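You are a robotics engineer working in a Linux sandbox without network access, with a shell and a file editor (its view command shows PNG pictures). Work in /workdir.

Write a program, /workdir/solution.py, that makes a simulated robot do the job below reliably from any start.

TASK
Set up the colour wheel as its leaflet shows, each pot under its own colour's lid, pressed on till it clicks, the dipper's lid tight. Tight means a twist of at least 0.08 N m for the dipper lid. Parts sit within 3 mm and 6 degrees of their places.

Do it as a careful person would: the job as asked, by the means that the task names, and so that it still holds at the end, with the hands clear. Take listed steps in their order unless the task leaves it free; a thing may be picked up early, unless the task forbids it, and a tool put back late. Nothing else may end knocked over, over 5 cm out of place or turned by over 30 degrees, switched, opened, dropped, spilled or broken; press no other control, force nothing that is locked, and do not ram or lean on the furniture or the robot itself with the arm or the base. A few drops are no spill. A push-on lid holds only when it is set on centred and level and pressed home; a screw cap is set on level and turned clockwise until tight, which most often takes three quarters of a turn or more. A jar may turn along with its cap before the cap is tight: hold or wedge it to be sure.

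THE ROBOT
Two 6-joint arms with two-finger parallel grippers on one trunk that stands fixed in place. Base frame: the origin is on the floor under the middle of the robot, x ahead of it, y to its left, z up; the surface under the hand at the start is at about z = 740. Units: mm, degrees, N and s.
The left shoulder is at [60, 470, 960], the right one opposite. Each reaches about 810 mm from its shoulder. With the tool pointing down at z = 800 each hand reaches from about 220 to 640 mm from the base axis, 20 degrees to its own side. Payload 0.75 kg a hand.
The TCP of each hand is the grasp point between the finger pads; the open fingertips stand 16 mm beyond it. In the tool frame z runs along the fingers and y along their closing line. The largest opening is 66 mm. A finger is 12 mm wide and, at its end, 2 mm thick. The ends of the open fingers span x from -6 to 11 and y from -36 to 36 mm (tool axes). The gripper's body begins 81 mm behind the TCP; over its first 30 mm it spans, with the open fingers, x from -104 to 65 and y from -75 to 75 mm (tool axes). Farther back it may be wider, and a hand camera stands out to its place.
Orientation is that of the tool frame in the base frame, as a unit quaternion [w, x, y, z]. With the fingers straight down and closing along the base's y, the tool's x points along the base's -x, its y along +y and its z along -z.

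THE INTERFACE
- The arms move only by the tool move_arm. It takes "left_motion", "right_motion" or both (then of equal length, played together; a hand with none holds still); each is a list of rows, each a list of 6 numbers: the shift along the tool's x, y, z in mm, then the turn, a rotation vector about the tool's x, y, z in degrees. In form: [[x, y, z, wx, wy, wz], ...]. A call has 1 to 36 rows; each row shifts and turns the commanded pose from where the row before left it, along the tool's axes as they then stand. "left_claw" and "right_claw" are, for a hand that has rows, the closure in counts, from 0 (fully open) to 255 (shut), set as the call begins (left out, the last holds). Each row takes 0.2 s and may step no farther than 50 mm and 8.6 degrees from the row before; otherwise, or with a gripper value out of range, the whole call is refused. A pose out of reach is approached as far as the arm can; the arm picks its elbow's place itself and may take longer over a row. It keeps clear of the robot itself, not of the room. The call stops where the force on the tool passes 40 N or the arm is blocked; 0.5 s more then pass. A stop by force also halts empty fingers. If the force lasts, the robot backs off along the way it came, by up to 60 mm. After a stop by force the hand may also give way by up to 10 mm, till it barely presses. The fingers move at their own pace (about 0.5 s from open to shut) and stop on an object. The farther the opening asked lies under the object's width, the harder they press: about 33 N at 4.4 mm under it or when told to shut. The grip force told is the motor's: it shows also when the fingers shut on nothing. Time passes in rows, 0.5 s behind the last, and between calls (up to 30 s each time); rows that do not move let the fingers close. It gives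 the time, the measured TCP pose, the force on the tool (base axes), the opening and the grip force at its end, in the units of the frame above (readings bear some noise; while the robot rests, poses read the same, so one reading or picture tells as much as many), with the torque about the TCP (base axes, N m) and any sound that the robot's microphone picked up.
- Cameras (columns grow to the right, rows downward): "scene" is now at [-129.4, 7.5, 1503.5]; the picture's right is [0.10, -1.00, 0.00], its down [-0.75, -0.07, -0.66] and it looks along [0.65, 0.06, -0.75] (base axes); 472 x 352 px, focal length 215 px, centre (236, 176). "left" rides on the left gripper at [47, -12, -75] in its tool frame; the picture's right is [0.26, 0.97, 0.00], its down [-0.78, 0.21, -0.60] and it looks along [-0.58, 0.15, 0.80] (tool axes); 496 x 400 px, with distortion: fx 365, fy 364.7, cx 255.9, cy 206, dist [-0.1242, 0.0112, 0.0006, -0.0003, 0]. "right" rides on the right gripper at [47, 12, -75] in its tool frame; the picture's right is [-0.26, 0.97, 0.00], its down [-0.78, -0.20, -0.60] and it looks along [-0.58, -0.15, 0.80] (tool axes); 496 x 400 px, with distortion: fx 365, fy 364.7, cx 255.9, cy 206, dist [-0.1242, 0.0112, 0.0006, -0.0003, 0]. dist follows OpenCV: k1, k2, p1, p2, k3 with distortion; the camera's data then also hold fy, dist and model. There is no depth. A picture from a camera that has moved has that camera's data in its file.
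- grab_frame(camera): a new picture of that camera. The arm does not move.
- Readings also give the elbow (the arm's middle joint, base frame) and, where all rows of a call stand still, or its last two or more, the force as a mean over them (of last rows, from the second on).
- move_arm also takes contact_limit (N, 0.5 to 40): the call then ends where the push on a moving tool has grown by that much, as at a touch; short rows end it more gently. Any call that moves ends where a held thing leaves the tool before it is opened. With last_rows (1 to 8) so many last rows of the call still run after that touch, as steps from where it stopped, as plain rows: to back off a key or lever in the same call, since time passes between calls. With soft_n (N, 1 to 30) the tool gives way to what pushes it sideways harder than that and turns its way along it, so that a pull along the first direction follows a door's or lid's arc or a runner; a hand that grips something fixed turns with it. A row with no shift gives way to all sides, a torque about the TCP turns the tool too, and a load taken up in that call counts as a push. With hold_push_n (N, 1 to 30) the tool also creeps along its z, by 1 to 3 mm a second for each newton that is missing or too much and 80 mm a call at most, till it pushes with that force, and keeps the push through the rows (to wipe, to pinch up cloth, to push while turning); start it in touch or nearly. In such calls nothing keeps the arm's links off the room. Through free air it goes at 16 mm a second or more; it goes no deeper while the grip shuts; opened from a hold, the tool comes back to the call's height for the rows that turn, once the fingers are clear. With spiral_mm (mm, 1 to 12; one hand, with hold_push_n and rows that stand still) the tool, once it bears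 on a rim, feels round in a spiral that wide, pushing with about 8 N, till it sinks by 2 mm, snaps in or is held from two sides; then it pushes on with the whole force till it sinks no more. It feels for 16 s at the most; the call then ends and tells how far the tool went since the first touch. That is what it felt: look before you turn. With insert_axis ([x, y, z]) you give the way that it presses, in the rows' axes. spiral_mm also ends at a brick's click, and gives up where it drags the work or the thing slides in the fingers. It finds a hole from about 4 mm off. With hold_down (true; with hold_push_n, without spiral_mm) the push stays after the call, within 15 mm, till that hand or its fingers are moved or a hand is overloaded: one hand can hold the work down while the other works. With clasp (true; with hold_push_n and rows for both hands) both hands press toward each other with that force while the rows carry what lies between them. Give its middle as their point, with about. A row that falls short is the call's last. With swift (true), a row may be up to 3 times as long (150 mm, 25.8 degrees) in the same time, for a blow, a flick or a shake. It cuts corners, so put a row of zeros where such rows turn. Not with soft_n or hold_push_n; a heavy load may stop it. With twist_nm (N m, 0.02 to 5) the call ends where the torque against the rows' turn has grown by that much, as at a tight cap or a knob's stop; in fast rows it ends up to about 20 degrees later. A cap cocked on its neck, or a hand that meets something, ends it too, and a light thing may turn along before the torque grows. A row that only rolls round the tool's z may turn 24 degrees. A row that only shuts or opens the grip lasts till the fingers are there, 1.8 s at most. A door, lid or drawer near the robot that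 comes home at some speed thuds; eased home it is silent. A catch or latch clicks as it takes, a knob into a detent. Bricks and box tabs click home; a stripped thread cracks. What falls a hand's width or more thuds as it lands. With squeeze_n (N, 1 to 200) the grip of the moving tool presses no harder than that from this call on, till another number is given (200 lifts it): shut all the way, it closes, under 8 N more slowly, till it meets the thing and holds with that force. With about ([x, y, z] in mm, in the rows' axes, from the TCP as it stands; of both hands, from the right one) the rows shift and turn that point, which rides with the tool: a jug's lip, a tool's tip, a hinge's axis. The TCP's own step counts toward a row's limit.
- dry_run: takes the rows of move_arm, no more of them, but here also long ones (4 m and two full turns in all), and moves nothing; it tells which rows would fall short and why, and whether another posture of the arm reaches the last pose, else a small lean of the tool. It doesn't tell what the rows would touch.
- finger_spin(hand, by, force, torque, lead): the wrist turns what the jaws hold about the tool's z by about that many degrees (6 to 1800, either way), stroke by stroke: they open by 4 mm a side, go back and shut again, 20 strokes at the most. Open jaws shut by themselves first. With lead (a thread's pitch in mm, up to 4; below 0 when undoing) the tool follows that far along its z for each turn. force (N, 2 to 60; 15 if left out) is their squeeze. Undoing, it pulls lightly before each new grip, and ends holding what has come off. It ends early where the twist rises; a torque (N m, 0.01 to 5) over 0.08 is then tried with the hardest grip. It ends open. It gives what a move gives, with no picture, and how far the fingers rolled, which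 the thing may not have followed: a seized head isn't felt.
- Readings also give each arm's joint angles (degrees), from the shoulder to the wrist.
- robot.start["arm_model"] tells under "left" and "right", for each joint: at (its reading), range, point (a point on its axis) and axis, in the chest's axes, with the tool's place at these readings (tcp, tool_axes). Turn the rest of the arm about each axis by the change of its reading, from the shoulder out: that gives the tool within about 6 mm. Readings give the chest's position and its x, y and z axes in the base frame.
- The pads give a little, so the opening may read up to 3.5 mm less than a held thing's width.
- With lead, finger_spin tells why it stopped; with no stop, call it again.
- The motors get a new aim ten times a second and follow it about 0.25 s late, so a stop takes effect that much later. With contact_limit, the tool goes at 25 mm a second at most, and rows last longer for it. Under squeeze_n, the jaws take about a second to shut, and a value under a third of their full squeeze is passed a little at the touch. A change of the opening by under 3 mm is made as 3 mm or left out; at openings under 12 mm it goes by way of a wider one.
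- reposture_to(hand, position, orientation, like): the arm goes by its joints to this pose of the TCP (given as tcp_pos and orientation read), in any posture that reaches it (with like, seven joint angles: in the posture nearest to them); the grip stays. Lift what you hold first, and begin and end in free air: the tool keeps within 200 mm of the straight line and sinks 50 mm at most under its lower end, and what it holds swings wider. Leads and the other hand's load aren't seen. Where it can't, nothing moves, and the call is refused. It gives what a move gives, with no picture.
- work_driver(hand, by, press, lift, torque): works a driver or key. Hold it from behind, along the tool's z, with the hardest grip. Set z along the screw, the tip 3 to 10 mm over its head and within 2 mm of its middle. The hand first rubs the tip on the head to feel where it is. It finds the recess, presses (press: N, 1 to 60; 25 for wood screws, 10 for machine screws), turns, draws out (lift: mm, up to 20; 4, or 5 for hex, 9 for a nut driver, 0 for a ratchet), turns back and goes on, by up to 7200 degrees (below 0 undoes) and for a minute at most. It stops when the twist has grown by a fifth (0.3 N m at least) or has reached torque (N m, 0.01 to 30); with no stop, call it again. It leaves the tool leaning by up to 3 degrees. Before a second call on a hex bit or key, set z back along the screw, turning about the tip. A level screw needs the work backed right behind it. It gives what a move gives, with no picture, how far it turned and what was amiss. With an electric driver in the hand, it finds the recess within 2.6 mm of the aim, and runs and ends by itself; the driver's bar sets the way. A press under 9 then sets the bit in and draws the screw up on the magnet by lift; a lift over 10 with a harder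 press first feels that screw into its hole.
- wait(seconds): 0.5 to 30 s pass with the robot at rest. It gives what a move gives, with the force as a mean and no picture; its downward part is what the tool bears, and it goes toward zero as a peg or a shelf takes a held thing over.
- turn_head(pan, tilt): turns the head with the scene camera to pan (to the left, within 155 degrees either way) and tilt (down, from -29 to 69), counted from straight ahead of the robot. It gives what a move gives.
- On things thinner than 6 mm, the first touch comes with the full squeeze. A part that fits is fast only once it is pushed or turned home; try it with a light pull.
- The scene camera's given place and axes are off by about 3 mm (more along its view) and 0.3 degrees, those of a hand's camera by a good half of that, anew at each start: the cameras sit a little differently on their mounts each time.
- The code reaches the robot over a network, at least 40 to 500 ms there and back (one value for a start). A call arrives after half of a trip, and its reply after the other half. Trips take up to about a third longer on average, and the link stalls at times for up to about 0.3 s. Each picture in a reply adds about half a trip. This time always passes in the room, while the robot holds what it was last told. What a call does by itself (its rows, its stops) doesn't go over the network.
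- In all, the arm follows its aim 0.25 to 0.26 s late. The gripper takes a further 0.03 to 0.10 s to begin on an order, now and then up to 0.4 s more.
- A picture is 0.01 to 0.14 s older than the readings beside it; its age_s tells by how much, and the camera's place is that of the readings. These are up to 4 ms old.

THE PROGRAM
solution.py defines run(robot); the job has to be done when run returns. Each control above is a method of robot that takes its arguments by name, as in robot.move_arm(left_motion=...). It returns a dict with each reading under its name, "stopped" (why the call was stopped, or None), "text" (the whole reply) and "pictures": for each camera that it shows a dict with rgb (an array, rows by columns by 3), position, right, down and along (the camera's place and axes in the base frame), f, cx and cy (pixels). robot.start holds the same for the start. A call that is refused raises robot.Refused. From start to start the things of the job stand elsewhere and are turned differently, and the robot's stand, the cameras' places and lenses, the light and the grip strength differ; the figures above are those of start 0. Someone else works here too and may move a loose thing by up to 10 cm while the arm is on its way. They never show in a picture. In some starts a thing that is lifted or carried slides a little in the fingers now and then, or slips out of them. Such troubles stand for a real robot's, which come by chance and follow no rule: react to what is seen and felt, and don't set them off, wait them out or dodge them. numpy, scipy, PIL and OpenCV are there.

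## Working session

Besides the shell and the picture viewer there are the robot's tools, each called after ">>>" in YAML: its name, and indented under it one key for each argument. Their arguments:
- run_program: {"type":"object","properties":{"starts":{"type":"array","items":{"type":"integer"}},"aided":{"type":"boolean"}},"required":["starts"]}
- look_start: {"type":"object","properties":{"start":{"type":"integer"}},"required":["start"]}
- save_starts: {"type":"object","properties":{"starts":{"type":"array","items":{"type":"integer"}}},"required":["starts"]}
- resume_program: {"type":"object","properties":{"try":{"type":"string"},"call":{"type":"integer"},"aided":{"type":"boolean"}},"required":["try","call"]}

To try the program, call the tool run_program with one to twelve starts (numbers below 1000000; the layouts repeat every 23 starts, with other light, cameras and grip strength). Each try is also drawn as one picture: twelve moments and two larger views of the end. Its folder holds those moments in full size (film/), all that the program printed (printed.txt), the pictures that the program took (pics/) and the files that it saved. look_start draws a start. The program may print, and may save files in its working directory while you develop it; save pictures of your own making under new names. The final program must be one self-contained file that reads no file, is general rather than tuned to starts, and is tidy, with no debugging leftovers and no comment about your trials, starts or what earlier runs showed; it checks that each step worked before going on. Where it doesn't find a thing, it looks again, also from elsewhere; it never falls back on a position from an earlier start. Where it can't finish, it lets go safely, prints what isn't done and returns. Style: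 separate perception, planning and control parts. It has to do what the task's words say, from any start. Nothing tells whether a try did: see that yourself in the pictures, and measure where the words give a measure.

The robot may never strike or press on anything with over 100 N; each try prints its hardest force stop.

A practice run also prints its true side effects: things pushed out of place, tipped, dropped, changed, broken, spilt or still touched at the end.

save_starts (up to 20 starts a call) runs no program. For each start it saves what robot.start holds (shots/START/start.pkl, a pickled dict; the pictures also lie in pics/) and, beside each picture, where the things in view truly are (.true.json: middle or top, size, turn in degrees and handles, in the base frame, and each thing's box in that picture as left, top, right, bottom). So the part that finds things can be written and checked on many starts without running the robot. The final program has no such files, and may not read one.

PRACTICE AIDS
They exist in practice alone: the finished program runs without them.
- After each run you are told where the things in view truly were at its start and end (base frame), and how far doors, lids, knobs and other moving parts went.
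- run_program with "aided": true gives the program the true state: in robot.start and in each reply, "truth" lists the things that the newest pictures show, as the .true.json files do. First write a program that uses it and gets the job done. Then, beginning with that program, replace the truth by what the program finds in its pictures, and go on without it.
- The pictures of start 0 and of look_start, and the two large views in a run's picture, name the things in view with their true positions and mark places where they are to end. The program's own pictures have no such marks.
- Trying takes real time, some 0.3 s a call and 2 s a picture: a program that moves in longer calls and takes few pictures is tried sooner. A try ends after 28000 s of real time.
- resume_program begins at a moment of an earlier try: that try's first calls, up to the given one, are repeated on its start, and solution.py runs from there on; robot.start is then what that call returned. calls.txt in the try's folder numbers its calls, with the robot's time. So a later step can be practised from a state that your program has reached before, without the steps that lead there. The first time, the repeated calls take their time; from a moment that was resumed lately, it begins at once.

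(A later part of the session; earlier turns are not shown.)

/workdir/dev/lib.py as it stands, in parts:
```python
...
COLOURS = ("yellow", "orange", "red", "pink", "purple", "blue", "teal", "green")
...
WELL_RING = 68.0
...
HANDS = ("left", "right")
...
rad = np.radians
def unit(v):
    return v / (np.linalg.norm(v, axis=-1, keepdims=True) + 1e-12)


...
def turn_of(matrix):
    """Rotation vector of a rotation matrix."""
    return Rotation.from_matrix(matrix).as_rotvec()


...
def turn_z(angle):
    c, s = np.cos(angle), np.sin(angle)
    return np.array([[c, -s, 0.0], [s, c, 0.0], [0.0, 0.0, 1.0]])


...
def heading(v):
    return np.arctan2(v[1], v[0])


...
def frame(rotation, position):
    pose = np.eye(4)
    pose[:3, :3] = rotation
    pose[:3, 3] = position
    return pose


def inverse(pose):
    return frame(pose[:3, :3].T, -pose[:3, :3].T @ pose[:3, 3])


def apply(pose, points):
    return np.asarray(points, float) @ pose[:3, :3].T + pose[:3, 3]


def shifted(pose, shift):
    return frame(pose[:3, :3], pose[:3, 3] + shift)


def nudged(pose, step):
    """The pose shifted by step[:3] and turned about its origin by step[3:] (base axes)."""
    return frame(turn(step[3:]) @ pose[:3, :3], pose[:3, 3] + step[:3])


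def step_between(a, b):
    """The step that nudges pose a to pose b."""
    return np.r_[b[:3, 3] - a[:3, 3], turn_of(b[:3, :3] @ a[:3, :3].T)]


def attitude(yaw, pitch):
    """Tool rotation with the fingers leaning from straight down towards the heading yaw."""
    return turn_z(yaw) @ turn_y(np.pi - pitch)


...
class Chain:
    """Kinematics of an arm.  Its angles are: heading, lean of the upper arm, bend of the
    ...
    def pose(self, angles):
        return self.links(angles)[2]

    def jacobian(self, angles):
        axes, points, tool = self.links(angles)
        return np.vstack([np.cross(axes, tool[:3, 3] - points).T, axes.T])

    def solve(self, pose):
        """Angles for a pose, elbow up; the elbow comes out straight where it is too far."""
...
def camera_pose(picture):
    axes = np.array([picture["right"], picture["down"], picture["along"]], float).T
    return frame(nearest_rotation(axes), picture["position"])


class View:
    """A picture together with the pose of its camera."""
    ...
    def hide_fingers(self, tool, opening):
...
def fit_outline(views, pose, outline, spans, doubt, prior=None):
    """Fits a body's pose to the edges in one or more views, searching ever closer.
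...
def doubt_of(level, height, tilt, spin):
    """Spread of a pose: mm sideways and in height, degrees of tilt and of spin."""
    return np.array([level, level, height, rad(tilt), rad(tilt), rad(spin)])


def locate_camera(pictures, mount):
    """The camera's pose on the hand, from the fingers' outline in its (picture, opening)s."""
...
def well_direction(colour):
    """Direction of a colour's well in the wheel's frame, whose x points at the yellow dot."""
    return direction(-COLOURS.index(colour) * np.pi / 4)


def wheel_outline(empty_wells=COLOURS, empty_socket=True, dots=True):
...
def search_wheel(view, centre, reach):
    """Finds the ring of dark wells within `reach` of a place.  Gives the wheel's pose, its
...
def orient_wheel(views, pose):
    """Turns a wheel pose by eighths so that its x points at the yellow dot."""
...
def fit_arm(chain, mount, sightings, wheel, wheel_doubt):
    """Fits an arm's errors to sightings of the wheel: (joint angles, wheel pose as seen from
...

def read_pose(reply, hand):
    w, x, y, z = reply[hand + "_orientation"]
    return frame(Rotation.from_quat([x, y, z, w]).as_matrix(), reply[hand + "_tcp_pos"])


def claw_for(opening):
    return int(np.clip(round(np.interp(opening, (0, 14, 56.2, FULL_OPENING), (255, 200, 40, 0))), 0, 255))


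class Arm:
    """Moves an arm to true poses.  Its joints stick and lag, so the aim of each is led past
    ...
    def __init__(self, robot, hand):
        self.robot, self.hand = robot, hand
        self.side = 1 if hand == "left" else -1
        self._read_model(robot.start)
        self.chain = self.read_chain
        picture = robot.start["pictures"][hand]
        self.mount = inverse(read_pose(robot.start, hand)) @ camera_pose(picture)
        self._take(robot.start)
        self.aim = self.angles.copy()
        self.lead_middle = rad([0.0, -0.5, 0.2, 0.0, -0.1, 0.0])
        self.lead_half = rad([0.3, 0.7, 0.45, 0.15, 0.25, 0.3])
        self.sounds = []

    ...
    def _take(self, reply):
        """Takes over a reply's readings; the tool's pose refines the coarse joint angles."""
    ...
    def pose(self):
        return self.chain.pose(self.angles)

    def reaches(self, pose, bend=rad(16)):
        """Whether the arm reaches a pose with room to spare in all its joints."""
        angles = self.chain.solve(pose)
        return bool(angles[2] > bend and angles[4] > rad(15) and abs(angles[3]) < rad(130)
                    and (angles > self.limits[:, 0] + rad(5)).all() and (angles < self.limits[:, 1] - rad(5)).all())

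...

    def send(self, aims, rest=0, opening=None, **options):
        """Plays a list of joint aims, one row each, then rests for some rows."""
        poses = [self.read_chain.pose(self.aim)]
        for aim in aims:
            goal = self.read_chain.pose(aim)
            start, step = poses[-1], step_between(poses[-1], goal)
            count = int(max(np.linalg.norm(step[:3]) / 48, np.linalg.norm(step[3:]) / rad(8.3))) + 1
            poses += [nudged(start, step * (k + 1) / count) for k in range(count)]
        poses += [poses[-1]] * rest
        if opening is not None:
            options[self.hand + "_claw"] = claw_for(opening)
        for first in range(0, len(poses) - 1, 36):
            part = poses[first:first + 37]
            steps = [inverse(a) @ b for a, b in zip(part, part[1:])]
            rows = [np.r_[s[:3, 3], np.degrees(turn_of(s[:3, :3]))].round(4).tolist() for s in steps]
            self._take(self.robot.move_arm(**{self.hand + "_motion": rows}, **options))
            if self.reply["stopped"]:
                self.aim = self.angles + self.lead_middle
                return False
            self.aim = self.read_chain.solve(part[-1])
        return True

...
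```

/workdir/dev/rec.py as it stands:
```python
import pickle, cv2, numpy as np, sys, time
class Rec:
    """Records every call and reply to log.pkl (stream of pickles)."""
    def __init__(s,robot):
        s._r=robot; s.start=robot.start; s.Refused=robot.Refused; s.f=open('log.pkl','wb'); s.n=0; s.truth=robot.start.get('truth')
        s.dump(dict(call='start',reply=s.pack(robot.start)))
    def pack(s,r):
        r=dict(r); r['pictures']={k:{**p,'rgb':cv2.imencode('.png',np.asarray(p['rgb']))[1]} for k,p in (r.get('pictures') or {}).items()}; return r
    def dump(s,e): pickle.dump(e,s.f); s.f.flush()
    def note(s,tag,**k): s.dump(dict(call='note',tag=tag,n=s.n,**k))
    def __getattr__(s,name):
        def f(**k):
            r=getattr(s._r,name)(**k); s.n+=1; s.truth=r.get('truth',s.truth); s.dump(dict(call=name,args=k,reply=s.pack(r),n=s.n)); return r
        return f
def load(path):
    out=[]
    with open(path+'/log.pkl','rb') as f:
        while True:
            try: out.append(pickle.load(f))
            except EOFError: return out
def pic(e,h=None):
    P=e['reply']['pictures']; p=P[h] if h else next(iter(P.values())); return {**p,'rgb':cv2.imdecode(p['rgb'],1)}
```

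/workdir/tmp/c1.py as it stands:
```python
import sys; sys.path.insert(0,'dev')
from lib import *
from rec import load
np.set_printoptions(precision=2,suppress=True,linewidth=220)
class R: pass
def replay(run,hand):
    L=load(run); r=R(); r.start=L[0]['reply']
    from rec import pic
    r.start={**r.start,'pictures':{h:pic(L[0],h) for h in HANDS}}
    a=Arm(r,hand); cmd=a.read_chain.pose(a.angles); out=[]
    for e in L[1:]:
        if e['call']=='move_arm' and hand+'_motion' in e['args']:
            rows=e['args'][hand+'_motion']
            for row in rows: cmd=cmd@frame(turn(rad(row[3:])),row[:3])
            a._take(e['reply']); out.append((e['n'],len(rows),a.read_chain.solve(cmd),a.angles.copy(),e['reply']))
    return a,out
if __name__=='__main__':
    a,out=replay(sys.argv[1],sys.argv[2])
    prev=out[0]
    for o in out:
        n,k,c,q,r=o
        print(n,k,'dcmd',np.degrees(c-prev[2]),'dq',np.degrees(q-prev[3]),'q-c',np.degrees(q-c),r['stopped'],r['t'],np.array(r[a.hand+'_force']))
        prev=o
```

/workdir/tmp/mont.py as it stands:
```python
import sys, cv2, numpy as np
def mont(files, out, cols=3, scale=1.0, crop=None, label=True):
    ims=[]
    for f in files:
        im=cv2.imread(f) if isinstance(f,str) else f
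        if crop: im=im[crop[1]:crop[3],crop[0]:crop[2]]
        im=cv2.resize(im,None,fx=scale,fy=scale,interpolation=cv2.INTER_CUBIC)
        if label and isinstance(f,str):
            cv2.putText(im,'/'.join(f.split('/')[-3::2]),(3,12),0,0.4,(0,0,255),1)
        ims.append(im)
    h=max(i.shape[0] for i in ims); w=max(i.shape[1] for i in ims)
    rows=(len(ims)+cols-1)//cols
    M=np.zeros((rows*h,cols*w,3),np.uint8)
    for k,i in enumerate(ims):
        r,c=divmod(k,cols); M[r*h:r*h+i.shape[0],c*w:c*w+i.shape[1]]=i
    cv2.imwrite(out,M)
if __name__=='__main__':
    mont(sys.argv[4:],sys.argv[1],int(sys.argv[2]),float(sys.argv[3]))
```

>>> run_program:
  starts: [0]
  aided: true

```text
start 0: the program ran to its end; ended at 134 s after 110 calls; force stops 0; side effects: none; picture: runs/008_start0/film.png
truly, at the start (base frame, mm): colour wheel disc middle [510.0, 60.0, 760.0], turned -90.0 degrees; yellow paint pot middle [450.0, 260.0, 769.0], turned -123.0 degrees; orange paint pot middle [628.0, 281.0, 769.0], turned -147.0 degrees; red paint pot middle [454.0, 404.0, 769.0], turned -104.0 degrees; pink paint pot middle [653.0, 107.0, 769.0], turned -71.0 degrees; purple paint pot middle [399.0, 198.0, 769.0], turned -167.0 degrees; blue paint pot middle [400.0, 396.0, 769.0], turned 170.0 degrees; teal paint pot middle [438.0, 317.0, 769.0], turned 11.0 degrees; green paint pot middle [344.0, 302.0, 757.0], turned 43.0 degrees; water dipper middle [639.0, 360.0, 777.0], turned 64.0 degrees; yellow pot lid middle [326.0, -266.0, 745.0], turned -18.0 degrees; orange pot lid middle [443.0, -296.0, 757.0], turned 68.0 degrees; red pot lid middle [645.0, -132.0, 757.0], turned -36.0 degrees; pink pot lid middle [388.0, -81.0, 753.0], turned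 71.0 degrees; purple pot lid middle [542.0, -81.0, 757.0], turned 103.0 degrees; blue pot lid middle [433.0, -156.0, 757.0], turned -90.0 degrees
truly, at the end (base frame, mm): colour wheel disc middle [510.0, 60.0, 760.0], turned -90.0 degrees; yellow paint pot middle [450.0, 260.0, 769.0], turned -123.0 degrees; orange paint pot middle [628.0, 281.0, 769.0], turned -147.0 degrees; red paint pot middle [454.0, 404.0, 769.0], turned -104.0 degrees; pink paint pot middle [653.0, 107.0, 769.0], turned -71.0 degrees; purple paint pot middle [399.0, 198.0, 769.0], turned -167.0 degrees; blue paint pot middle [400.0, 396.0, 769.0], turned 170.0 degrees; teal paint pot middle [438.0, 317.0, 769.0], turned 11.0 degrees; green paint pot middle [344.0, 302.0, 757.0], turned 43.0 degrees; water dipper middle [639.0, 360.0, 777.0], turned 64.0 degrees; yellow pot lid middle [326.0, -266.0, 745.0], turned -18.0 degrees; orange pot lid middle [443.0, -296.0, 757.0], turned 68.0 degrees; red pot lid middle [645.0, -132.0, 757.0], turned -36.0 degrees; pink pot lid middle [388.0, -81.0, 753.0], turned 71.0 degrees; purple pot lid middle [542.0, -81.0, 757.0], turned 103.0 degrees; blue pot lid middle [433.0, -156.0, 757.0], turned -90.0 degrees
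```

```bash
cd /workdir && cat > tmp/c2.py <<'EOF'
import sys; sys.path.insert(0,'tmp')
from c1 import *
a,out=replay(sys.argv[1],'left')
c0=out[0][2]
print(np.degrees(c0))
for n,k,c,q,r in out:
    s=step_between(a.read_chain.pose(c),a.read_chain.pose(q))
    print(n,k,'cmd',np.degrees(c-c0),'q',np.degrees(q-c0),'cart',s[:3].round(1),np.degrees(s[3:]),r['t'])
EOF
python3 tmp/c2.py runs/008_start0
```

```text
[-42.04  55.88  50.49  -0.15  53.23   0.3 ]
2 12 cmd [0. 0. 0. 0. 0. 0.] q [-0.25  0.26 -0.48 -0.15  0.84 -0.47] cart [-2.7 -1.7 -0.7] [0.19 0.66 0.23] 6.0
3 1 cmd [0. 0. 0. 0. 0. 0.] q [-0.24  0.4  -0.7  -0.15  0.87 -0.47] cart [-2.2 -2.1 -0.9] [0.16 0.63 0.23] 6.7
4 1 cmd [0. 0. 0. 0. 0. 0.] q [-0.24  0.4  -0.68 -0.13  0.85 -0.47] cart [-2.2 -2.  -1. ] [0.16 0.61 0.23] 7.5
5 1 cmd [0. 0. 0. 0. 0. 0.] q [-0.24  0.43 -0.74 -0.13  0.87 -0.47] cart [-2.  -2.1 -1. ] [0.16 0.61 0.24] 8.2
6 1 cmd [0. 0. 0. 0. 0. 0.] q [-0.23  0.42 -0.75 -0.13  0.87 -0.46] cart [-1.9 -2.1 -0.9] [0.15 0.6  0.24] 9.0
7 1 cmd [0. 0. 0. 0. 0. 0.] q [-0.23  0.42 -0.75 -0.13  0.87 -0.46] cart [-1.9 -2.1 -0.9] [0.15 0.6  0.24] 9.8
8 1 cmd [0. 0. 0. 0. 0. 0.] q [-0.21  0.43 -0.76 -0.14  0.87 -0.46] cart [-1.8 -2.  -0.9] [0.14 0.6  0.25] 10.5
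9 1 cmd [0. 0. 0. 0. 0. 0.] q [-0.21  0.43 -0.76 -0.14  0.86 -0.45] cart [-1.7 -2.  -0.9] [0.14 0.59 0.25] 11.3
10 1 cmd [0. 0. 0. 0. 0. 0.] q [-0.2   0.44 -0.77 -0.14  0.86 -0.45] cart [-1.7 -2.  -0.9] [0.13 0.58 0.26] 12.1
11 1 cmd [-2.  0. -0. -0.  0.  0.] q [-1.87  0.5  -0.82  0.06  0.72 -0.26] cart [ 1.6  0.7 -1.1] [0.25 0.31 0.36] 12.8
12 1 cmd [-0. -0.  0.  0. -0. -0.] q [ 0.11  0.49 -0.35 -0.31  0.16  0.13] cart [ 0.4  0.1 -3.2] [0.01 0.39 0.08] 13.6
13 1 cmd [ 0.06  0.   -0.   -0.    0.    0.  ] q [ 0.13  0.48 -0.31 -0.31  0.19  0.14] cart [-0.1 -0.1 -3.4] [0.06 0.43 0.03] 14.3
14 1 cmd [ 0.12  0.   -0.   -0.    0.    0.  ] q [ 0.13  0.47 -0.3  -0.31  0.2   0.14] cart [-0.6 -0.6 -3.4] [ 0.06  0.44 -0.04] 15.1
15 1 cmd [ 0.18  0.   -0.   -0.    0.    0.  ] q [ 0.12  0.48 -0.29 -0.34  0.32  0.14] cart [-1.4 -0.8 -3.7] [ 0.14  0.57 -0.09] 15.9
16 1 cmd [ 0.24  0.   -0.   -0.    0.    0.  ] q [ 0.12  0.48 -0.28 -0.34  0.33  0.14] cart [-1.9 -1.2 -3.8] [ 0.15  0.58 -0.15] 16.6
17 1 cmd [ 0.3  0.  -0.  -0.   0.   0. ] q [ 0.13  0.48 -0.27 -0.33  0.33  0.14] cart [-2.3 -1.6 -3.8] [ 0.16  0.59 -0.21] 17.4
18 1 cmd [ 0.36  0.   -0.   -0.    0.    0.  ] q [ 0.15  0.48 -0.26 -0.46  0.42  0.23] cart [-3.1 -1.9 -4. ] [ 0.15  0.72 -0.29] 18.2
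19 1 cmd [ 0.42  0.   -0.   -0.    0.    0.  ] q [ 0.16  0.45 -0.42 -0.46  0.59  0.23] cart [-3.3 -2.6 -2.9] [ 0.14  0.71 -0.35] 18.9
20 1 cmd [ 0.48  0.   -0.   -0.    0.    0.  ] q [ 0.26  0.48 -0.48 -0.5   0.63  0.23] cart [-3.  -2.3 -2.9] [ 0.12  0.74 -0.29] 19.7
21 1 cmd [ 0.54  0.   -0.   -0.    0.    0.  ] q [ 0.27  0.49 -0.49 -0.5   0.63  0.23] cart [-3.3 -2.8 -2.9] [ 0.12  0.73 -0.35] 20.5
22 1 cmd [ 0.6  0.  -0.  -0.   0.   0. ] q [ 0.37  0.48 -0.48 -0.51  0.63  0.22] cart [-3.1 -2.5 -2.9] [ 0.11  0.75 -0.31] 21.2
23 1 cmd [ 0.66  0.   -0.   -0.    0.    0.  ] q [ 0.46  0.48 -0.48 -0.62  0.63  0.22] cart [-3.  -2.5 -2.8] [ 0.02  0.81 -0.24] 22.0
24 1 cmd [ 0.72  0.   -0.   -0.    0.    0.  ] q [ 0.47  0.5  -0.52 -0.11  0.63 -0.15] cart [-2.3 -1.9 -2.9] [ 0.29  0.57 -0.08] 22.8
25 1 cmd [ 0.72 -2.   -0.   -0.    0.    0.  ] q [ 0.46 -0.36 -0.51 -0.3   0.35 -0.07] cart [ -3.4  -1.9 -14.8] [ 0.74  1.32 -0.12] 23.5
26 1 cmd [ 0.72  0.   -0.   -0.    0.    0.  ] q [ 0.5  -0.11 -0.51 -0.32  0.54  0.04] cart [-1.5 -3.   3.7] [-0.28  0.14 -0.16] 24.3
27 1 cmd [ 0.72  0.06 -0.   -0.    0.    0.  ] q [ 0.51 -0.09 -0.5  -0.32  0.54  0.04] cart [-1.4 -2.9  4.1] [-0.3   0.11 -0.16] 25.1
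28 1 cmd [ 0.72  0.12 -0.   -0.    0.    0.  ] q [ 0.5   0.07 -0.49 -0.32  0.41  0.04] cart [-1.4 -3.2  3.2] [-0.32  0.1  -0.17] 25.8
29 1 cmd [ 0.72  0.18 -0.   -0.    0.    0.  ] q [ 0.5   0.11 -0.49 -0.32  0.34  0.04] cart [-1.1 -3.3  3.4] [-0.37  0.03 -0.16] 26.6
30 1 cmd [ 0.72  0.24 -0.   -0.    0.    0.  ] q [ 0.53  0.23 -0.52 -0.33  0.32  0.05] cart [-0.9 -3.1  3. ] [-0.36  0.04 -0.14] 27.3
31 1 cmd [ 0.72  0.3  -0.   -0.    0.    0.  ] q [ 0.6   0.24 -0.28 -0.35  0.06  0.14] cart [-0.5 -2.5  2.3] [-0.4  -0.03 -0.15] 28.1
32 1 cmd [ 0.72  0.36 -0.   -0.    0.    0.  ] q [ 0.62  0.47 -0.22 -0.35  0.48  0.13] cart [-1.9 -1.  -0.4] [ 0.03  0.47 -0.12] 28.9
33 1 cmd [ 0.72  0.42 -0.   -0.    0.    0.  ] q [ 0.62  0.51 -0.26 -0.34  0.58  0.17] cart [-1.9 -0.9 -0.1] [ 0.07  0.49 -0.16] 29.6
34 1 cmd [ 0.72  0.48 -0.   -0.    0.    0.  ] q [ 0.63  0.54 -0.31 -0.34  0.6   0.17] cart [-1.7 -1.1  0.6] [ 0.03  0.44 -0.16] 30.4
35 1 cmd [ 0.72  0.54 -0.    0.    0.    0.  ] q [ 0.62  0.59 -0.29 -0.34  0.44  0.17] cart [-1.5 -1.5  0.7] [-0.07  0.33 -0.16] 31.2
36 1 cmd [ 0.72  0.6  -0.    0.    0.    0.  ] q [ 0.62  0.63 -0.33 -0.34  0.4   0.13] cart [-1.2 -1.6  1.3] [-0.15  0.26 -0.12] 31.9
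37 1 cmd [ 0.72  0.66 -0.    0.    0.    0.  ] q [ 0.62  0.64 -0.33 -0.34  0.4   0.13] cart [-1.1 -1.7  1.8] [-0.19  0.22 -0.12] 32.7
38 1 cmd [ 0.72  0.72 -0.    0.    0.    0.  ] q [ 0.63  0.65 -0.34 -0.34  0.31  0.13] cart [-0.8 -1.9  2.4] [-0.27  0.12 -0.12] 33.5
39 1 cmd [ 0.72  0.72 -2.    0.    0.    0.  ] q [ 0.62  0.96 -2.73 -0.33  1.09  0.15] cart [-1.8 -1.1  0.6] [ 0.2   0.63 -0.17] 34.3
40 1 cmd [ 0.72  0.72 -0.    0.    0.    0.  ] q [ 0.61  0.98 -1.37 -0.22  0.64 -0.1 ] cart [ 1.8 -4.   5. ] [-0.5  -0.2   0.04] 35.1
41 1 cmd [0.72 0.72 0.06 0.   0.   0.  ] q [ 0.61  0.99 -0.83 -0.26  0.59 -0.06] cart [ 0.1 -2.6  2. ] [-0.22  0.16  0.02] 36.0
42 1 cmd [0.72 0.72 0.12 0.   0.   0.  ] q [ 0.63  1.05 -0.7  -0.31  0.54 -0.05] cart [-0.1 -2.4  0.9] [-0.21  0.25  0.05] 36.7
43 1 cmd [0.72 0.72 0.18 0.   0.   0.  ] q [ 0.64  1.04 -0.64 -0.31  0.51 -0.05] cart [ 0.1 -2.4  1.1] [-0.24  0.21  0.05] 37.5
44 1 cmd [0.72 0.72 0.24 0.   0.   0.  ] q [ 0.64  1.04 -0.61 -0.31  0.44 -0.05] cart [ 0.4 -2.7  1.3] [-0.29  0.15  0.05] 38.3
45 1 cmd [0.72 0.72 0.3  0.   0.   0.  ] q [ 0.64  1.01 -0.55 -0.3   0.32 -0.05] cart [ 0.7 -2.9  1.7] [-0.38  0.02  0.05] 39.0
46 1 cmd [0.72 0.72 0.36 0.   0.   0.  ] q [ 0.64  1.02 -0.53 -0.3   0.32 -0.05] cart [ 0.9 -3.   1.9] [-0.41 -0.    0.05] 39.8
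47 1 cmd [0.72 0.72 0.42 0.   0.   0.  ] q [ 0.65  1.13 -0.5  -0.31  1.01 -0.06] cart [-0.8 -1.4  0.1] [0.09 0.59 0.08] 40.6
48 1 cmd [0.72 0.72 0.48 0.   0.   0.  ] q [ 0.65  1.16 -0.49 -0.31  0.63 -0.04] cart [ 0.3 -2.4  0.6] [-0.17  0.28  0.06] 41.4
49 1 cmd [0.72 0.72 0.54 0.   0.   0.  ] q [ 0.65  1.18 -0.45 -0.3   0.53 -0.05] cart [ 0.6 -2.6  0.6] [-0.23  0.2   0.06] 42.2
50 1 cmd [0.72 0.72 0.6  0.   0.   0.  ] q [ 0.65  1.19 -0.43 -0.3   0.5  -0.04] cart [ 0.8 -2.8  0.8] [-0.27  0.15  0.06] 43.0
51 1 cmd [0.72 0.72 0.66 0.   0.   0.  ] q [ 0.67  1.21 -0.12 -0.32  0.32 -0.04] cart [ 0.4 -2.3 -0.7] [-0.22  0.23  0.08] 43.7
52 1 cmd [0.72 0.72 0.72 0.   0.   0.  ] q [ 0.68  1.21 -0.12 -0.32  0.32 -0.04] cart [ 0.6 -2.4 -0.5] [-0.25  0.19  0.09] 44.5
53 1 cmd [ 0.72  0.72  0.72 -2.    0.    0.  ] q [ 0.65  1.21 -0.1  -2.    0.53 -0.04] cart [ 0.5 -1.5 -0.7] [ 0.11  0.16 -0.05] 45.2
54 1 cmd [0.72 0.72 0.72 0.   0.   0.  ] q [ 0.66  1.21 -0.09 -0.75  0.54 -0.  ] cart [-0.9 -2.9 -0.8] [-0.4   0.64  0.17] 46.0
55 1 cmd [0.72 0.72 0.72 0.06 0.   0.  ] q [ 0.66  1.21 -0.09 -0.73  0.54  0.04] cart [-1.  -2.9 -0.9] [-0.41  0.66  0.14] 46.8
56 1 cmd [0.72 0.72 0.72 0.12 0.   0.  ] q [ 0.66  1.26 -0.13 -0.04  0.6   0.05] cart [ 0.1 -1.5 -1.1] [ 0.09  0.31 -0.06] 47.5
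57 1 cmd [0.72 0.72 0.72 0.18 0.   0.  ] q [ 0.65  1.25 -0.1  -0.01  0.63  0.05] cart [-0.2 -1.6 -1.3] [ 0.09  0.36 -0.06] 48.3
58 1 cmd [0.72 0.72 0.72 0.24 0.   0.  ] q [ 0.66  1.25 -0.11 -0.02  0.62  0.06] cart [-0.2 -1.7 -1.2] [ 0.04  0.4  -0.03] 49.1
59 1 cmd [0.72 0.72 0.72 0.3  0.   0.  ] q [ 0.66  1.26 -0.11 -0.02  0.62  0.06] cart [-0.3 -1.8 -1.3] [-0.    0.44 -0.01] 49.8
60 1 cmd [0.72 0.72 0.72 0.36 0.   0.  ] q [ 0.67  1.26 -0.11 -0.08  0.62  0.07] cart [-0.4 -1.9 -1.3] [-0.08  0.51  0.02] 50.6
61 1 cmd [0.72 0.72 0.72 0.42 0.   0.  ] q [ 0.68  1.27 -0.12  0.06  0.7  -0.01] cart [-0.4 -1.6 -1.4] [0.   0.53 0.08] 51.4
62 1 cmd [0.72 0.72 0.72 0.48 0.   0.  ] q [ 0.71  1.24 -0.11  0.28  0.63  0.06] cart [ 0.3 -1.1 -1.2] [ 0.08  0.35 -0.01] 52.1
63 1 cmd [0.72 0.72 0.72 0.54 0.   0.  ] q [ 0.71  1.24 -0.11  0.28  0.63  0.06] cart [ 0.2 -1.3 -1.2] [0.04 0.39 0.01] 52.9
64 1 cmd [0.72 0.72 0.72 0.6  0.   0.  ] q [ 0.69  1.27 -0.16  0.27  0.44  0.06] cart [ 0.5 -2.1 -0.9] [-0.16  0.28  0.02] 53.6
65 1 cmd [0.72 0.72 0.72 0.66 0.   0.  ] q [ 0.69  1.28 -0.16  0.27  0.43  0.06] cart [ 0.4 -2.2 -1. ] [-0.2   0.32  0.04] 54.4
66 1 cmd [0.72 0.72 0.72 0.72 0.   0.  ] q [ 0.7   1.26 -0.11  0.27  0.4   0.06] cart [ 0.2 -2.2 -1.1] [-0.23  0.36  0.06] 55.2
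67 1 cmd [ 0.72  0.72  0.72  0.72 -2.    0.  ] q [ 0.69  1.26 -0.12  0.64 -1.1   0.03] cart [-0.3 -0.4 -1.7] [ 0.35  0.49 -0.03] 56.0
68 1 cmd [0.72 0.72 0.72 0.72 0.   0.  ] q [ 0.71  1.26 -0.07  0.42  0.04  0.06] cart [ 1.4 -2.5 -0.9] [-0.34  0.02  0.03] 56.7
69 1 cmd [0.72 0.72 0.72 0.72 0.06 0.  ] q [ 0.71  1.31 -0.02  0.39  0.13  0.06] cart [ 1.  -2.3 -1.8] [-0.28  0.13  0.03] 57.5
70 1 cmd [0.72 0.72 0.72 0.72 0.12 0.  ] q [ 0.71  1.32 -0.01  0.39  0.13  0.06] cart [ 1.1 -2.3 -1.9] [-0.31  0.1   0.04] 58.2
71 1 cmd [0.72 0.72 0.72 0.72 0.18 0.  ] q [0.71 1.32 0.   0.39 0.13 0.06] cart [ 1.2 -2.4 -1.9] [-0.33  0.07  0.04] 59.0
72 1 cmd [0.72 0.72 0.72 0.72 0.24 0.  ] q [0.72 1.32 0.01 0.39 0.13 0.06] cart [ 1.4 -2.4 -1.9] [-0.36  0.03  0.04] 59.8
73 1 cmd [0.72 0.72 0.72 0.72 0.3  0.  ] q [ 0.71  1.3  -0.27  0.39  1.45  0.07] cart [-0.8 -0.7 -1.4] [0.27 0.75 0.03] 60.5
74 1 cmd [0.72 0.72 0.72 0.72 0.36 0.  ] q [ 0.71  1.3  -0.28  0.4   1.45  0.07] cart [-0.6 -0.8 -1.3] [0.23 0.7  0.03] 61.3
75 1 cmd [0.72 0.72 0.72 0.72 0.42 0.  ] q [ 0.7   1.31 -0.28  0.39  1.44  0.07] cart [-0.4 -1.  -1.2] [0.18 0.65 0.03] 62.1
76 1 cmd [0.72 0.72 0.72 0.72 0.48 0.  ] q [ 0.71  1.3  -0.29  0.39  1.44  0.07] cart [-0.2 -1.2 -1.1] [0.14 0.59 0.03] 62.9
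77 1 cmd [ 0.72  0.72  0.72  0.72  0.54 -0.  ] q [ 0.71  1.3  -0.29  0.39  1.44  0.07] cart [-0.1 -1.3 -1. ] [0.1  0.55 0.03] 63.7
78 1 cmd [ 0.72  0.72  0.72  0.72  0.6  -0.  ] q [ 0.71  1.31 -0.31  0.39  1.43  0.07] cart [ 0.1 -1.5 -0.9] [0.05 0.49 0.03] 64.4
79 1 cmd [ 0.72  0.72  0.72  0.72  0.66 -0.  ] q [ 0.72  1.32 -0.17  0.42  1.16  0.08] cart [ 0.5 -1.7 -1.5] [-0.06  0.33  0.01] 65.2
80 1 cmd [ 0.72  0.72  0.72  0.72  0.72 -0.  ] q [ 0.72  1.33 -0.17  0.42  1.16  0.08] cart [ 0.7 -1.8 -1.5] [-0.09  0.29  0.01] 66.0
81 1 cmd [ 0.72  0.72  0.72  0.72  0.72 -2.  ] q [ 0.72  1.34 -0.17  0.36  1.15 -1.45] cart [ 0.6 -1.9 -1.6] [-0.02  0.24 -0.41] 66.7
82 1 cmd [ 0.72  0.72  0.72  0.72  0.72 -0.  ] q [ 0.72  1.34 -0.09  0.57  1.15 -0.27] cart [ 0.7 -1.2 -2.1] [-0.01  0.33  0.3 ] 67.5
83 1 cmd [0.72 0.72 0.72 0.72 0.72 0.06] q [ 0.72  1.34 -0.08  0.57  1.16 -0.27] cart [ 0.6 -1.1 -2.2] [-0.01  0.35  0.36] 68.3
84 1 cmd [0.72 0.72 0.72 0.72 0.72 0.12] q [ 0.72  1.35 -0.08  0.57  1.15 -0.27] cart [ 0.6 -1.1 -2.3] [-0.02  0.37  0.42] 69.0
85 1 cmd [0.72 0.72 0.72 0.72 0.72 0.18] q [ 0.71  1.36 -0.09  0.6   1.31 -0.29] cart [ 0.3 -0.8 -2.4] [0.08 0.48 0.48] 69.8
86 1 cmd [0.72 0.72 0.72 0.72 0.72 0.24] q [ 0.71  1.36 -0.09  0.6   1.34 -0.25] cart [ 0.2 -0.8 -2.5] [0.09 0.5  0.5 ] 70.6
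87 1 cmd [0.72 0.72 0.72 0.72 0.72 0.3 ] q [ 0.71  1.36 -0.09  0.6   1.34 -0.25] cart [ 0.2 -0.8 -2.5] [0.08 0.51 0.55] 71.3
88 1 cmd [0.72 0.72 0.72 0.72 0.72 0.36] q [ 0.72  1.37 -0.09  0.58  1.33 -0.18] cart [ 0.2 -0.8 -2.5] [0.07 0.53 0.56] 72.1
89 1 cmd [0.72 0.72 0.72 0.72 0.72 0.42] q [ 0.72  1.36 -0.07  0.6   1.43  0.22] cart [ 0.  -0.4 -2.6] [0.23 0.52 0.23] 72.9
90 1 cmd [0.72 0.72 0.72 0.72 0.72 0.48] q [ 0.72  1.36 -0.07  0.6   1.42  0.22] cart [-0.  -0.4 -2.7] [0.22 0.54 0.29] 73.6
91 1 cmd [0.72 0.72 0.72 0.72 0.72 0.54] q [ 0.72  1.35 -0.06  0.58  1.54  0.21] cart [-0.4 -0.2 -2.8] [0.27 0.66 0.37] 74.4
92 1 cmd [0.72 0.72 0.72 0.72 0.72 0.6 ] q [ 0.73  1.36 -0.07  0.58  1.53  0.21] cart [-0.3 -0.2 -2.8] [0.25 0.66 0.43] 75.2
93 1 cmd [0.72 0.72 0.72 0.72 0.72 0.66] q [ 0.73  1.38 -0.11  0.6   1.01  0.44] cart [ 1.2 -1.4 -2.2] [-0.06  0.21  0.25] 75.9
94 1 cmd [0.72 0.72 0.72 0.72 0.72 0.72] q [ 0.72  1.38 -0.1   0.6   1.01  0.44] cart [ 1.1 -1.4 -2.3] [-0.06  0.23  0.3 ] 76.7
95 9 cmd [0.72 0.72 0.72 0.72 0.72 0.72] q [0.93 0.54 0.31 0.6  1.05 1.05] cart [2.2 0.6 4. ] [-0.18 -0.19 -0.06] 79.1
96 9 cmd [0.72 0.72 0.72 0.72 0.72 0.72] q [ 1.05  0.98 -0.47  0.6   1.44  1.04] cart [4.2 0.5 3.7] [-0.15 -0.14  0.07] 81.4
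97 9 cmd [0.72 0.72 0.72 0.72 0.72 0.72] q [ 0.96  1.12 -0.91  0.49  1.72  1.14] cart [ 4.1 -1.1  4.6] [-0.21 -0.11 -0.08] 83.8
98 9 cmd [0.72 0.72 0.72 0.72 0.72 0.72] q [ 1.08  0.96 -0.27  0.8   1.13  1.07] cart [4.9 1.  3.1] [-0.08 -0.38  0.01] 86.2
99 9 cmd [0.72 0.72 0.72 0.72 0.72 0.72] q [ 1.07  0.91 -0.01  0.55  1.03  1.01] cart [3.7 1.  2.1] [-0.2  -0.12  0.13] 88.5
100 9 cmd [0.72 0.72 0.72 0.72 0.72 0.72] q [ 1.09  1.01 -0.38  0.47  1.45  1.2 ] cart [3.9 0.9 2.8] [-0.11  0.   -0.01] 90.9
101 9 cmd [0.72 0.72 0.72 0.72 0.72 0.72] q [1.22 0.72 0.11 0.65 0.94 1.21] cart [5.  2.4 3.4] [-0.18 -0.35  0.05] 93.2
102 9 cmd [0.72 0.72 0.72 0.72 0.72 0.72] q [ 0.91  0.82 -0.12  0.78  0.95  0.84] cart [ 3.8 -0.5  3.8] [-0.27 -0.44  0.06] 95.6
103 9 cmd [0.72 0.72 0.72 0.72 0.72 0.72] q [ 0.92  0.96 -0.5   0.89  1.21  0.83] cart [ 4.6 -0.6  4.4] [-0.17 -0.5   0.05] 98.0
104 9 cmd [0.72 0.72 0.72 0.72 0.72 0.72] q [ 1.14  0.96 -0.14  0.78  1.07  1.16] cart [5.  1.8 2.3] [-0.03 -0.33 -0.01] 100.3
105 25 cmd [0.72 0.72 0.72 0.72 0.72 0.72] q [ 1.15  1.06 -0.59  0.69  1.14  1.02] cart [6.2 0.6 3.9] [-0.31 -0.46  0.16] 105.9
106 25 cmd [0.72 0.72 0.72 0.72 0.72 0.72] q [ 1.15  0.91 -0.11  0.81  1.23  0.94] cart [4.6 2.4 2.4] [ 0.04 -0.19  0.2 ] 111.5
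107 25 cmd [0.72 0.72 0.72 0.72 0.72 0.72] q [ 1.16  0.95 -0.28  0.68  1.2   1.12] cart [5.1 1.5 3.2] [-0.13 -0.28  0.07] 117.1
108 25 cmd [0.72 0.72 0.72 0.72 0.72 0.72] q [ 1.13  1.04 -0.3   0.76  1.13  0.9 ] cart [5.1 1.4 2.3] [-0.11 -0.27  0.23] 122.6
109 25 cmd [0.72 0.72 0.72 0.72 0.72 0.72] q [1.13 0.85 0.18 0.75 1.   1.  ] cart [4.  2.3 1.7] [-0.   -0.18  0.14] 128.2
110 25 cmd [0.72 0.72 0.72 0.72 0.72 0.72] q [1.11 0.64 0.22 0.66 0.53 0.95] cart [5.  0.8 4.1] [-0.49 -0.59  0.18] 133.8
```

```bash
cd /workdir && python3 - <<'EOF'
s=open('src/e_arm.py').read()
i=s.index('    def send(self')
s=s[:i]+'''    def send(self, commands, rest=0, opening=None, **options):
        """Plays a list of commanded poses, one row each, then rests for some rows."""
        poses = [self.command]
        for goal in commands:
            start, step = poses[-1], step_between(poses[-1], goal)
            count = int(max(np.linalg.norm(step[:3]) / 48, np.linalg.norm(step[3:]) / rad(8.3))) + 1
            poses += [nudged(start, step * (k + 1) / count) for k in range(count)]
        poses += [poses[-1]] * rest
        if opening is not None:
            options[self.hand + "_claw"] = claw_for(opening)
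        for first in range(0, len(poses) - 1, 36):
            part = poses[first:first + 37]
            steps = [inverse(a) @ b for a, b in zip(part, part[1:])]
            rows = [np.r_[s[:3, 3], np.degrees(turn_of(s[:3, :3]))].round(4).tolist() for s in steps]
            self._take(self.robot.move_arm(**{self.hand + "_motion": rows}, **options))
            if self.reply["stopped"]:
                self.command = self.read_chain.pose(self.angles)
                return False
            self.command = part[-1]
        return True

    def command_for(self, angles, way):
        """The command that brings the joints to these angles, each coming that way (-1, 0, 1)."""
        return nudged(self.read_chain.pose(angles + way * self.play - SAG), self.bias)

    def lead(self, path):
        """Commands that draw the sticking joints along a list of joint angles, and the way in
        which each joint goes last."""
        commands, at, way = [], self.angles, np.zeros(6)
        for angles in path:
            moves = np.abs(angles - at) > rad(0.03)
            way = np.where(moves, np.sign(angles - at), way)
            at = np.where(moves, angles, at)
            commands.append(self.command_for(at, way))
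        return commands, way

    def trace(self, goals, speed):
        """Joint angles, a row apart, along straight lines through the goals at `speed` mm/s."""
        path, start = [], self.pose
        for goal in goals:
            step = step_between(start, goal)
            length = max(np.linalg.norm(step[:3]), 250 * np.linalg.norm(step[3:]))
            count = int(length / (0.2 * speed)) + 1
            shares = np.arange(1, count + 1) / count
            if goal is goals[-1] and length / count > 5:
                shares = np.r_[shares[:-1], 1 - np.array([0.45, 0.15, 0.0]) / count]
            path += [self.chain.solve(nudged(start, step * share)) for share in shares]
            start = goal
        return path

    def follow(self, path, learn=True, **options):
        commands, way = self.lead(path)
        done = self.send(commands, **options)
        if done and learn:
            error = step_between(self.pose, self.chain.pose(path[-1]))
            self.bias = self.bias + 0.3 * np.clip(error, -MOST_ERROR, MOST_ERROR)
            levers = self.chain.jacobian(self.angles)[:3, :2]
            self.play[:2] += 0.15 * way[:2] * np.clip(error[:3] @ levers / (levers ** 2).sum(0), -0.006, 0.006)
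        return done

    def move(self, *goals, speed=150.0, **options):
        """Moves through the goals in free air."""
        return self.follow(self.trace(goals, speed), **options)

    def settle(self, goal, point=np.zeros(3), level=0.7, height=1.5, tries=6):
        """Homes in on a goal till a point of the tool is within the bounds.  Gives what is left."""
        for attempt in range(tries + 1):
            error = apply(goal, point) - apply(self.pose, point)
            if attempt == tries or (np.hypot(*error[:2]) < level and abs(error[2]) < height):
                return error
            slopes = self.chain.jacobian(self.angles)
            levers = slopes[:3] + np.cross(slopes[3:].T, self.pose[:3, :3] @ point).T
            joints = [0, 1, 4]
            change = np.zeros(6)
            change[joints] = np.linalg.solve(levers[:, joints], error)
            if np.abs(step_between(self.chain.pose(self.angles + change), goal)[3:]).max() < rad(1.0):
                self.follow([self.angles + change])
            else:
                self.move(goal, speed=40.0)
'''
s=s.replace('''        self.aim = self.angles.copy()
        self.lead_middle = rad([0.0, -0.5, 0.2, 0.0, -0.1, 0.0])
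        self.lead_half = rad([0.3, 0.7, 0.45, 0.15, 0.25, 0.3])
''','''        self.command = self.read_chain.pose(self.angles)
        self.bias = np.zeros(6)
        self.play = rad([0.28, 0.75, 0.35, 0.15, 0.2, 0.28])
''')
s=s.replace('''def read_pose(reply''','''SAG = rad([0.0, 0.5, 0.0, 0.0, 0.0, 0.0])
MOST_ERROR = np.r_[[4.0] * 3, [rad(0.8)] * 3]


def read_pose(reply''')
open('src/e_arm.py','w').write(s)
EOF
cat > dev/common.py <<'EOF'


import sys, time, pickle
sys.path.insert(0, '/workdir/dev')
from rec import Rec
np.set_printoptions(precision=2, suppress=True, linewidth=200)

def azimuth_to(arm, point):
    return heading(point - arm.chain.shoulder)

def viewpoint(arm, target, distance, yaw=0.0, pitch=0.0, roll=0.0, high=0.15):
    sight = unit(arm.mount[:3, :3] @ [0.0, -high, 1.0])
    spot = arm.mount[:3, 3] + distance * sight
    for extra in rad(np.arange(0, 70, 2)):
        rotation = attitude(azimuth_to(arm, target) + yaw, pitch + extra) @ turn_z(roll)
        pose = frame(rotation, target - rotation @ spot)
        if arm.reaches(pose, rad(22)):
            return pose

def park(arm):
    return frame(attitude(0.0, 0.0), arm.chain.shoulder + [230, 0, -10])

CAL = ((300, 0, -10, 0), (240, 35, 5, 0), (330, 30, 0, 35), (220, 0, 12, -30), (250, -35, 5, 0),
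       (330, -30, 0, -35), (210, 0, 12, 30), (250, 0, 22, 0), (185, 0, 5, 0))

def calibrate(robot, arm, wheel, doubt):
    pictures, sightings = [], []
    for k, (d, yaw, pitch, roll) in enumerate(CAL):
        goal = viewpoint(arm, wheel[:3, 3], d, rad(yaw), rad(pitch), rad(roll))
        arm.move(goal, speed=200.0, rest=1)
        picture = arm.picture()
        pictures.append((picture, arm.opening))
        if k == 0:
            arm.mount = locate_camera([(robot.start["pictures"][arm.hand], 66.0)] + pictures, arm.mount)
        view = View(picture, arm.pose @ arm.mount)
        view.hide_fingers(arm.pose, arm.opening)
        guess = wheel
        if k == 0:
            guess, contrast = search_wheel(view, wheel[:3, 3], 70)
            guess = fit_outline([view], guess, wheel_outline(empty_socket=False, dots=False), (14, 10, 6, 4), doubt_of(10, 10, 5, 5)).pose
            guess = orient_wheel([view], guess)
        fit = fit_outline([view], guess, wheel_outline(), (14, 8, 5, 3, 2), doubt_of(10, 10, 5, 5))
        sightings.append((arm.angles, inverse(view.pose) @ fit.pose))
        if k == 0:
            mount = arm.mount
            prior = frame(turn_z(heading(fit.pose[:3, 0])), wheel[:3, 3]) if doubt[5] > 0.05 else wheel
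        arm.chain, arm.mount, wheel = fit_arm(arm.read_chain, mount, sightings, prior, doubt)
    res = np.array([step_between(wheel, arm.chain.pose(a) @ arm.mount @ s) for a, s in sightings])
    print('rms', res[:, :3].std(0), np.degrees(res[:, 3:]).std(0), 'zeros', np.degrees(arm.chain.zeros), arm.chain.shoulder - arm.read_chain.shoulder, 'wheel', wheel[:3, 3])
    return wheel

def begin(robot):
    arms = {h: Arm(robot, h) for h in HANDS}
    p = robot.start["pictures"]["scene"]
    wheel, c = search_wheel(View(p, camera_pose(p)), np.array([500, 0, 0.]), 320)
    for a in arms.values():
        a.move(park(a), speed=220.0)
    doubt = doubt_of(8, 0.2, 0.05, 10)
    for h, a in arms.items():
        wheel = calibrate(robot, a, wheel, doubt)
        doubt = doubt_of(0.3, 0.2, 0.05, 0.1)
        a.move(park(a), speed=220.0)
    return arms, wheel

def arm_state(a):
    return {k: (v.__dict__ if isinstance(v, Chain) else v) for k, v in a.__dict__.items() if k not in ('robot', 'reply')}

def checkpoint(robot, name, arms, **more):
    pickle.dump(dict(arms={h: arm_state(a) for h, a in arms.items()}, n=robot.n, **more), open(name + '.pkl', 'wb'))
    print('checkpoint', name, 'at call', robot.n)

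def restore(robot, path):
    s = pickle.load(open('/workdir/runs/' + path + '.pkl', 'rb'))
    arms = {}
    for h, d in s['arms'].items():
        a = arms[h] = Arm.__new__(Arm)
        a.__dict__.update(d); a.robot = robot
        a.chain, a.read_chain = Chain(**a.chain), Chain(**a.read_chain)
    robot.n = s['n']
    return arms, s

def shoot(robot, arm, tag):
    v = arm.view()
    robot.note(tag, hand=arm.hand, camera=v.pose, tool=arm.pose, opening=arm.opening)
    return v
EOF
cat > dev/build.sh <<'EOF'
#!/bin/bash
# build.sh [experiment.py ...]: joins the parts into dev/lib.py, and makes solution.py from it
cd /workdir; cat src/*.py > dev/lib.py
cp dev/lib.py solution.py
for f in "$@"; do cat dev/$f >> solution.py; done
python3 -m py_compile solution.py
EOF
cat > dev/x_dims.py <<'EOF'

def run(robot):
    robot = Rec(robot)
    arms, wheel = begin(robot)
    checkpoint(robot, 'cal', arms, wheel=wheel)
    L, R = arms['left'], arms['right']
    for a, name, p in ((L, 'pot', (450, 260, 780)), (L, 'dipper', (639, 360, 785)), (R, 'lid', (443, -296, 760)), (R, 'cap', (650, -220, 762)), (R, 'tilted', (388, -81, 755))):
        p = np.array(p, float)
        a.move(viewpoint(a, p, 200), speed=220.)
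        for d, yaw, pitch in ((150, 0, -30), (140, 0, 0), (150, 50, 10), (150, -50, 10), (165, 0, 22)):
            g = viewpoint(a, p, d, rad(yaw), rad(pitch), high=0.25)
            g[2, 3] = max(g[2, 3], 825)
            a.move(g, rest=1)
            shoot(robot, a, name)
        a.move(shifted(a.pose, [0, 0, 50]))
        if name in ('dipper', 'tilted'):
            rng = np.random.default_rng(1)
            for k in range(8):
                point = apply(wheel, WELL_RING * well_direction(COLOURS[rng.integers(8)])) + [0, 0, 60]
                for pitch in range(10, 40, 2):
                    goal = frame(attitude(azimuth_to(a, point), rad(pitch)), point)
                    if a.reaches(goal, rad(30)): break
                else: continue
                a.move(shifted(goal, [0, 0, 40]), goal)
                out = [a.pose[:3, 3] - point]
                n = robot.n
                out.append(-a.settle(goal)); n = robot.n - n
                g2 = shifted(goal, [0, 0, -8])
                a.move(g2, speed=20.); out.append(a.pose[:3, 3] - g2[:3, 3])
                print(pitch, n, *[o.round(1) for o in out])
                a.move(shifted(goal, [0, 0, 40]))
            print(a.bias[:3], np.degrees(a.bias[3:]), np.degrees(a.play))
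            a.move(park(a), speed=220.)
EOF
dev/build.sh common.py x_dims.py
```

```text
(no output)
```

>>> run_program:
  starts: [0]
  aided: true

```text
start 0: the program ran to its end; ended at 240 s after 181 calls; force stops 0; side effects: none; picture: runs/009_start0/film.png
truly, at the start (base frame, mm): colour wheel disc middle [510.0, 60.0, 760.0], turned -90.0 degrees; yellow paint pot middle [450.0, 260.0, 769.0], turned -123.0 degrees; orange paint pot middle [628.0, 281.0, 769.0], turned -147.0 degrees; red paint pot middle [454.0, 404.0, 769.0], turned -104.0 degrees; pink paint pot middle [653.0, 107.0, 769.0], turned -71.0 degrees; purple paint pot middle [399.0, 198.0, 769.0], turned -167.0 degrees; blue paint pot middle [400.0, 396.0, 769.0], turned 170.0 degrees; teal paint pot middle [438.0, 317.0, 769.0], turned 11.0 degrees; green paint pot middle [344.0, 302.0, 757.0], turned 43.0 degrees; water dipper middle [639.0, 360.0, 777.0], turned 64.0 degrees; yellow pot lid middle [326.0, -266.0, 745.0], turned -18.0 degrees; orange pot lid middle [443.0, -296.0, 757.0], turned 68.0 degrees; red pot lid middle [645.0, -132.0, 757.0], turned -36.0 degrees; pink pot lid middle [388.0, -81.0, 753.0], turned 71.0 degrees; purple pot lid middle [542.0, -81.0, 757.0], turned 103.0 degrees; blue pot lid middle [433.0, -156.0, 757.0], turned -90.0 degrees
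truly, at the end (base frame, mm): colour wheel disc middle [510.0, 60.0, 760.0], turned -90.0 degrees; yellow paint pot middle [450.0, 260.0, 769.0], turned -123.0 degrees; orange paint pot middle [628.0, 281.0, 769.0], turned -147.0 degrees; red paint pot middle [454.0, 404.0, 769.0], turned -104.0 degrees; pink paint pot middle [653.0, 107.0, 769.0], turned -71.0 degrees; purple paint pot middle [399.0, 198.0, 769.0], turned -167.0 degrees; blue paint pot middle [400.0, 396.0, 769.0], turned 170.0 degrees; teal paint pot middle [438.0, 317.0, 769.0], turned 11.0 degrees; green paint pot middle [344.0, 302.0, 757.0], turned 43.0 degrees; water dipper middle [639.0, 360.0, 777.0], turned 64.0 degrees; yellow pot lid middle [326.0, -266.0, 745.0], turned -18.0 degrees; orange pot lid middle [443.0, -296.0, 757.0], turned 68.0 degrees; red pot lid middle [645.0, -132.0, 757.0], turned -36.0 degrees; pink pot lid middle [388.0, -81.0, 753.0], turned 71.0 degrees; purple pot lid middle [542.0, -81.0, 757.0], turned 103.0 degrees; blue pot lid middle [433.0, -156.0, 757.0], turned -90.0 degrees
rms [0.09 0.17 0.25] [0.16 0.08 0.06] zeros [ 0.1  -0.35  0.25 -0.2  -0.11  2.23] [-0.21  0.25 -1.54] wheel [509.62  60.39 769.01]
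rms [0.19 0.13 0.19] [0.07 0.07 0.07] zeros [ 0.2  -0.07 -0.15  0.02  0.48 -0.14] [ 2.66 -1.33 -1.36] wheel [509.59  60.41 769.02]
checkpoint cal at call 40
10 6 [-0.2 -0.6  3.4] [ 0.2  1.  -0.9] [2.2 1.2 3.2]
10 2 [ 0.5 -1.   2.7] [-0.3  0.3 -0.6] [ 0.6 -1.4  1.1]
10 2 [2.7 2.3 0.1] [-0.6 -0.3 -0. ] [ 0.6 -0.3 -0.6]
12 2 [ 1.  -1.2 -0.2] [-0.2 -0.5 -1. ] [ 0.5 -0.9 -2.1]
24 5 [-0.5 -3.4  2.6] [ 0.1 -0.1 -1. ] [-0.8  0.1 -2.1]
30 3 [-2.2 -3.3  1.1] [0.5 0.3 0.6] [-1.4 -0.7  0.5]
10 3 [0.5 1.5 2.6] [-0.6 -0.1 -0.5] [-1.9  1.2 -1. ]
12 6 [-0.9 -1.1  0.3] [1.3 0.5 0.6] [-1.2  0.5 -0.9]
[-0.13  0.6   0.49] [ 0.09 -0.27 -0.04] [0.26 0.87 0.35 0.15 0.2  0.28]
14 6 [1.9 0.4 0.7] [ 0.5 -1.5  0.9] [ 0.6  1.7 -0.3]
22 6 [-4.1  2.9  2.3] [-0.4  0.2 -1.3] [0.5 0.1 2.7]
34 5 [-0.3 -2.1 -2. ] [-0.3  0.4  0.2] [0.7 0.1 1.7]
[ 1.84 -0.04  1.47] [ 0.26 -0.62 -0.03] [0.28 0.77 0.35 0.15 0.2  0.28]
```

```bash
cd /workdir; cat runs/009_start0/printed.txt; ls runs/009_start0/pics/*.png | tail -25 > tmp/l.txt; python3 tmp/mont.py tmp/a.png 5 0.75 $(cat tmp/l.txt)
```

```text
rms [0.09 0.17 0.25] [0.16 0.08 0.06] zeros [ 0.1  -0.35  0.25 -0.2  -0.11  2.23] [-0.21  0.25 -1.54] wheel [509.62  60.39 769.01]
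rms [0.19 0.13 0.19] [0.07 0.07 0.07] zeros [ 0.2  -0.07 -0.15  0.02  0.48 -0.14] [ 2.66 -1.33 -1.36] wheel [509.59  60.41 769.02]
checkpoint cal at call 40
10 6 [-0.2 -0.6  3.4] [ 0.2  1.  -0.9] [2.2 1.2 3.2]
10 2 [ 0.5 -1.   2.7] [-0.3  0.3 -0.6] [ 0.6 -1.4  1.1]
10 2 [2.7 2.3 0.1] [-0.6 -0.3 -0. ] [ 0.6 -0.3 -0.6]
12 2 [ 1.  -1.2 -0.2] [-0.2 -0.5 -1. ] [ 0.5 -0.9 -2.1]
24 5 [-0.5 -3.4  2.6] [ 0.1 -0.1 -1. ] [-0.8  0.1 -2.1]
30 3 [-2.2 -3.3  1.1] [0.5 0.3 0.6] [-1.4 -0.7  0.5]
10 3 [0.5 1.5 2.6] [-0.6 -0.1 -0.5] [-1.9  1.2 -1. ]
12 6 [-0.9 -1.1  0.3] [1.3 0.5 0.6] [-1.2  0.5 -0.9]
[-0.13  0.6   0.49] [ 0.09 -0.27 -0.04] [0.26 0.87 0.35 0.15 0.2  0.28]
14 6 [1.9 0.4 0.7] [ 0.5 -1.5  0.9] [ 0.6  1.7 -0.3]
22 6 [-4.1  2.9  2.3] [-0.4  0.2 -1.3] [0.5 0.1 2.7]
34 5 [-0.3 -2.1 -2. ] [-0.3  0.4  0.2] [0.7 0.1 1.7]
[ 1.84 -0.04  1.47] [ 0.26 -0.62 -0.03] [0.28 0.77 0.35 0.15 0.2  0.28]
```

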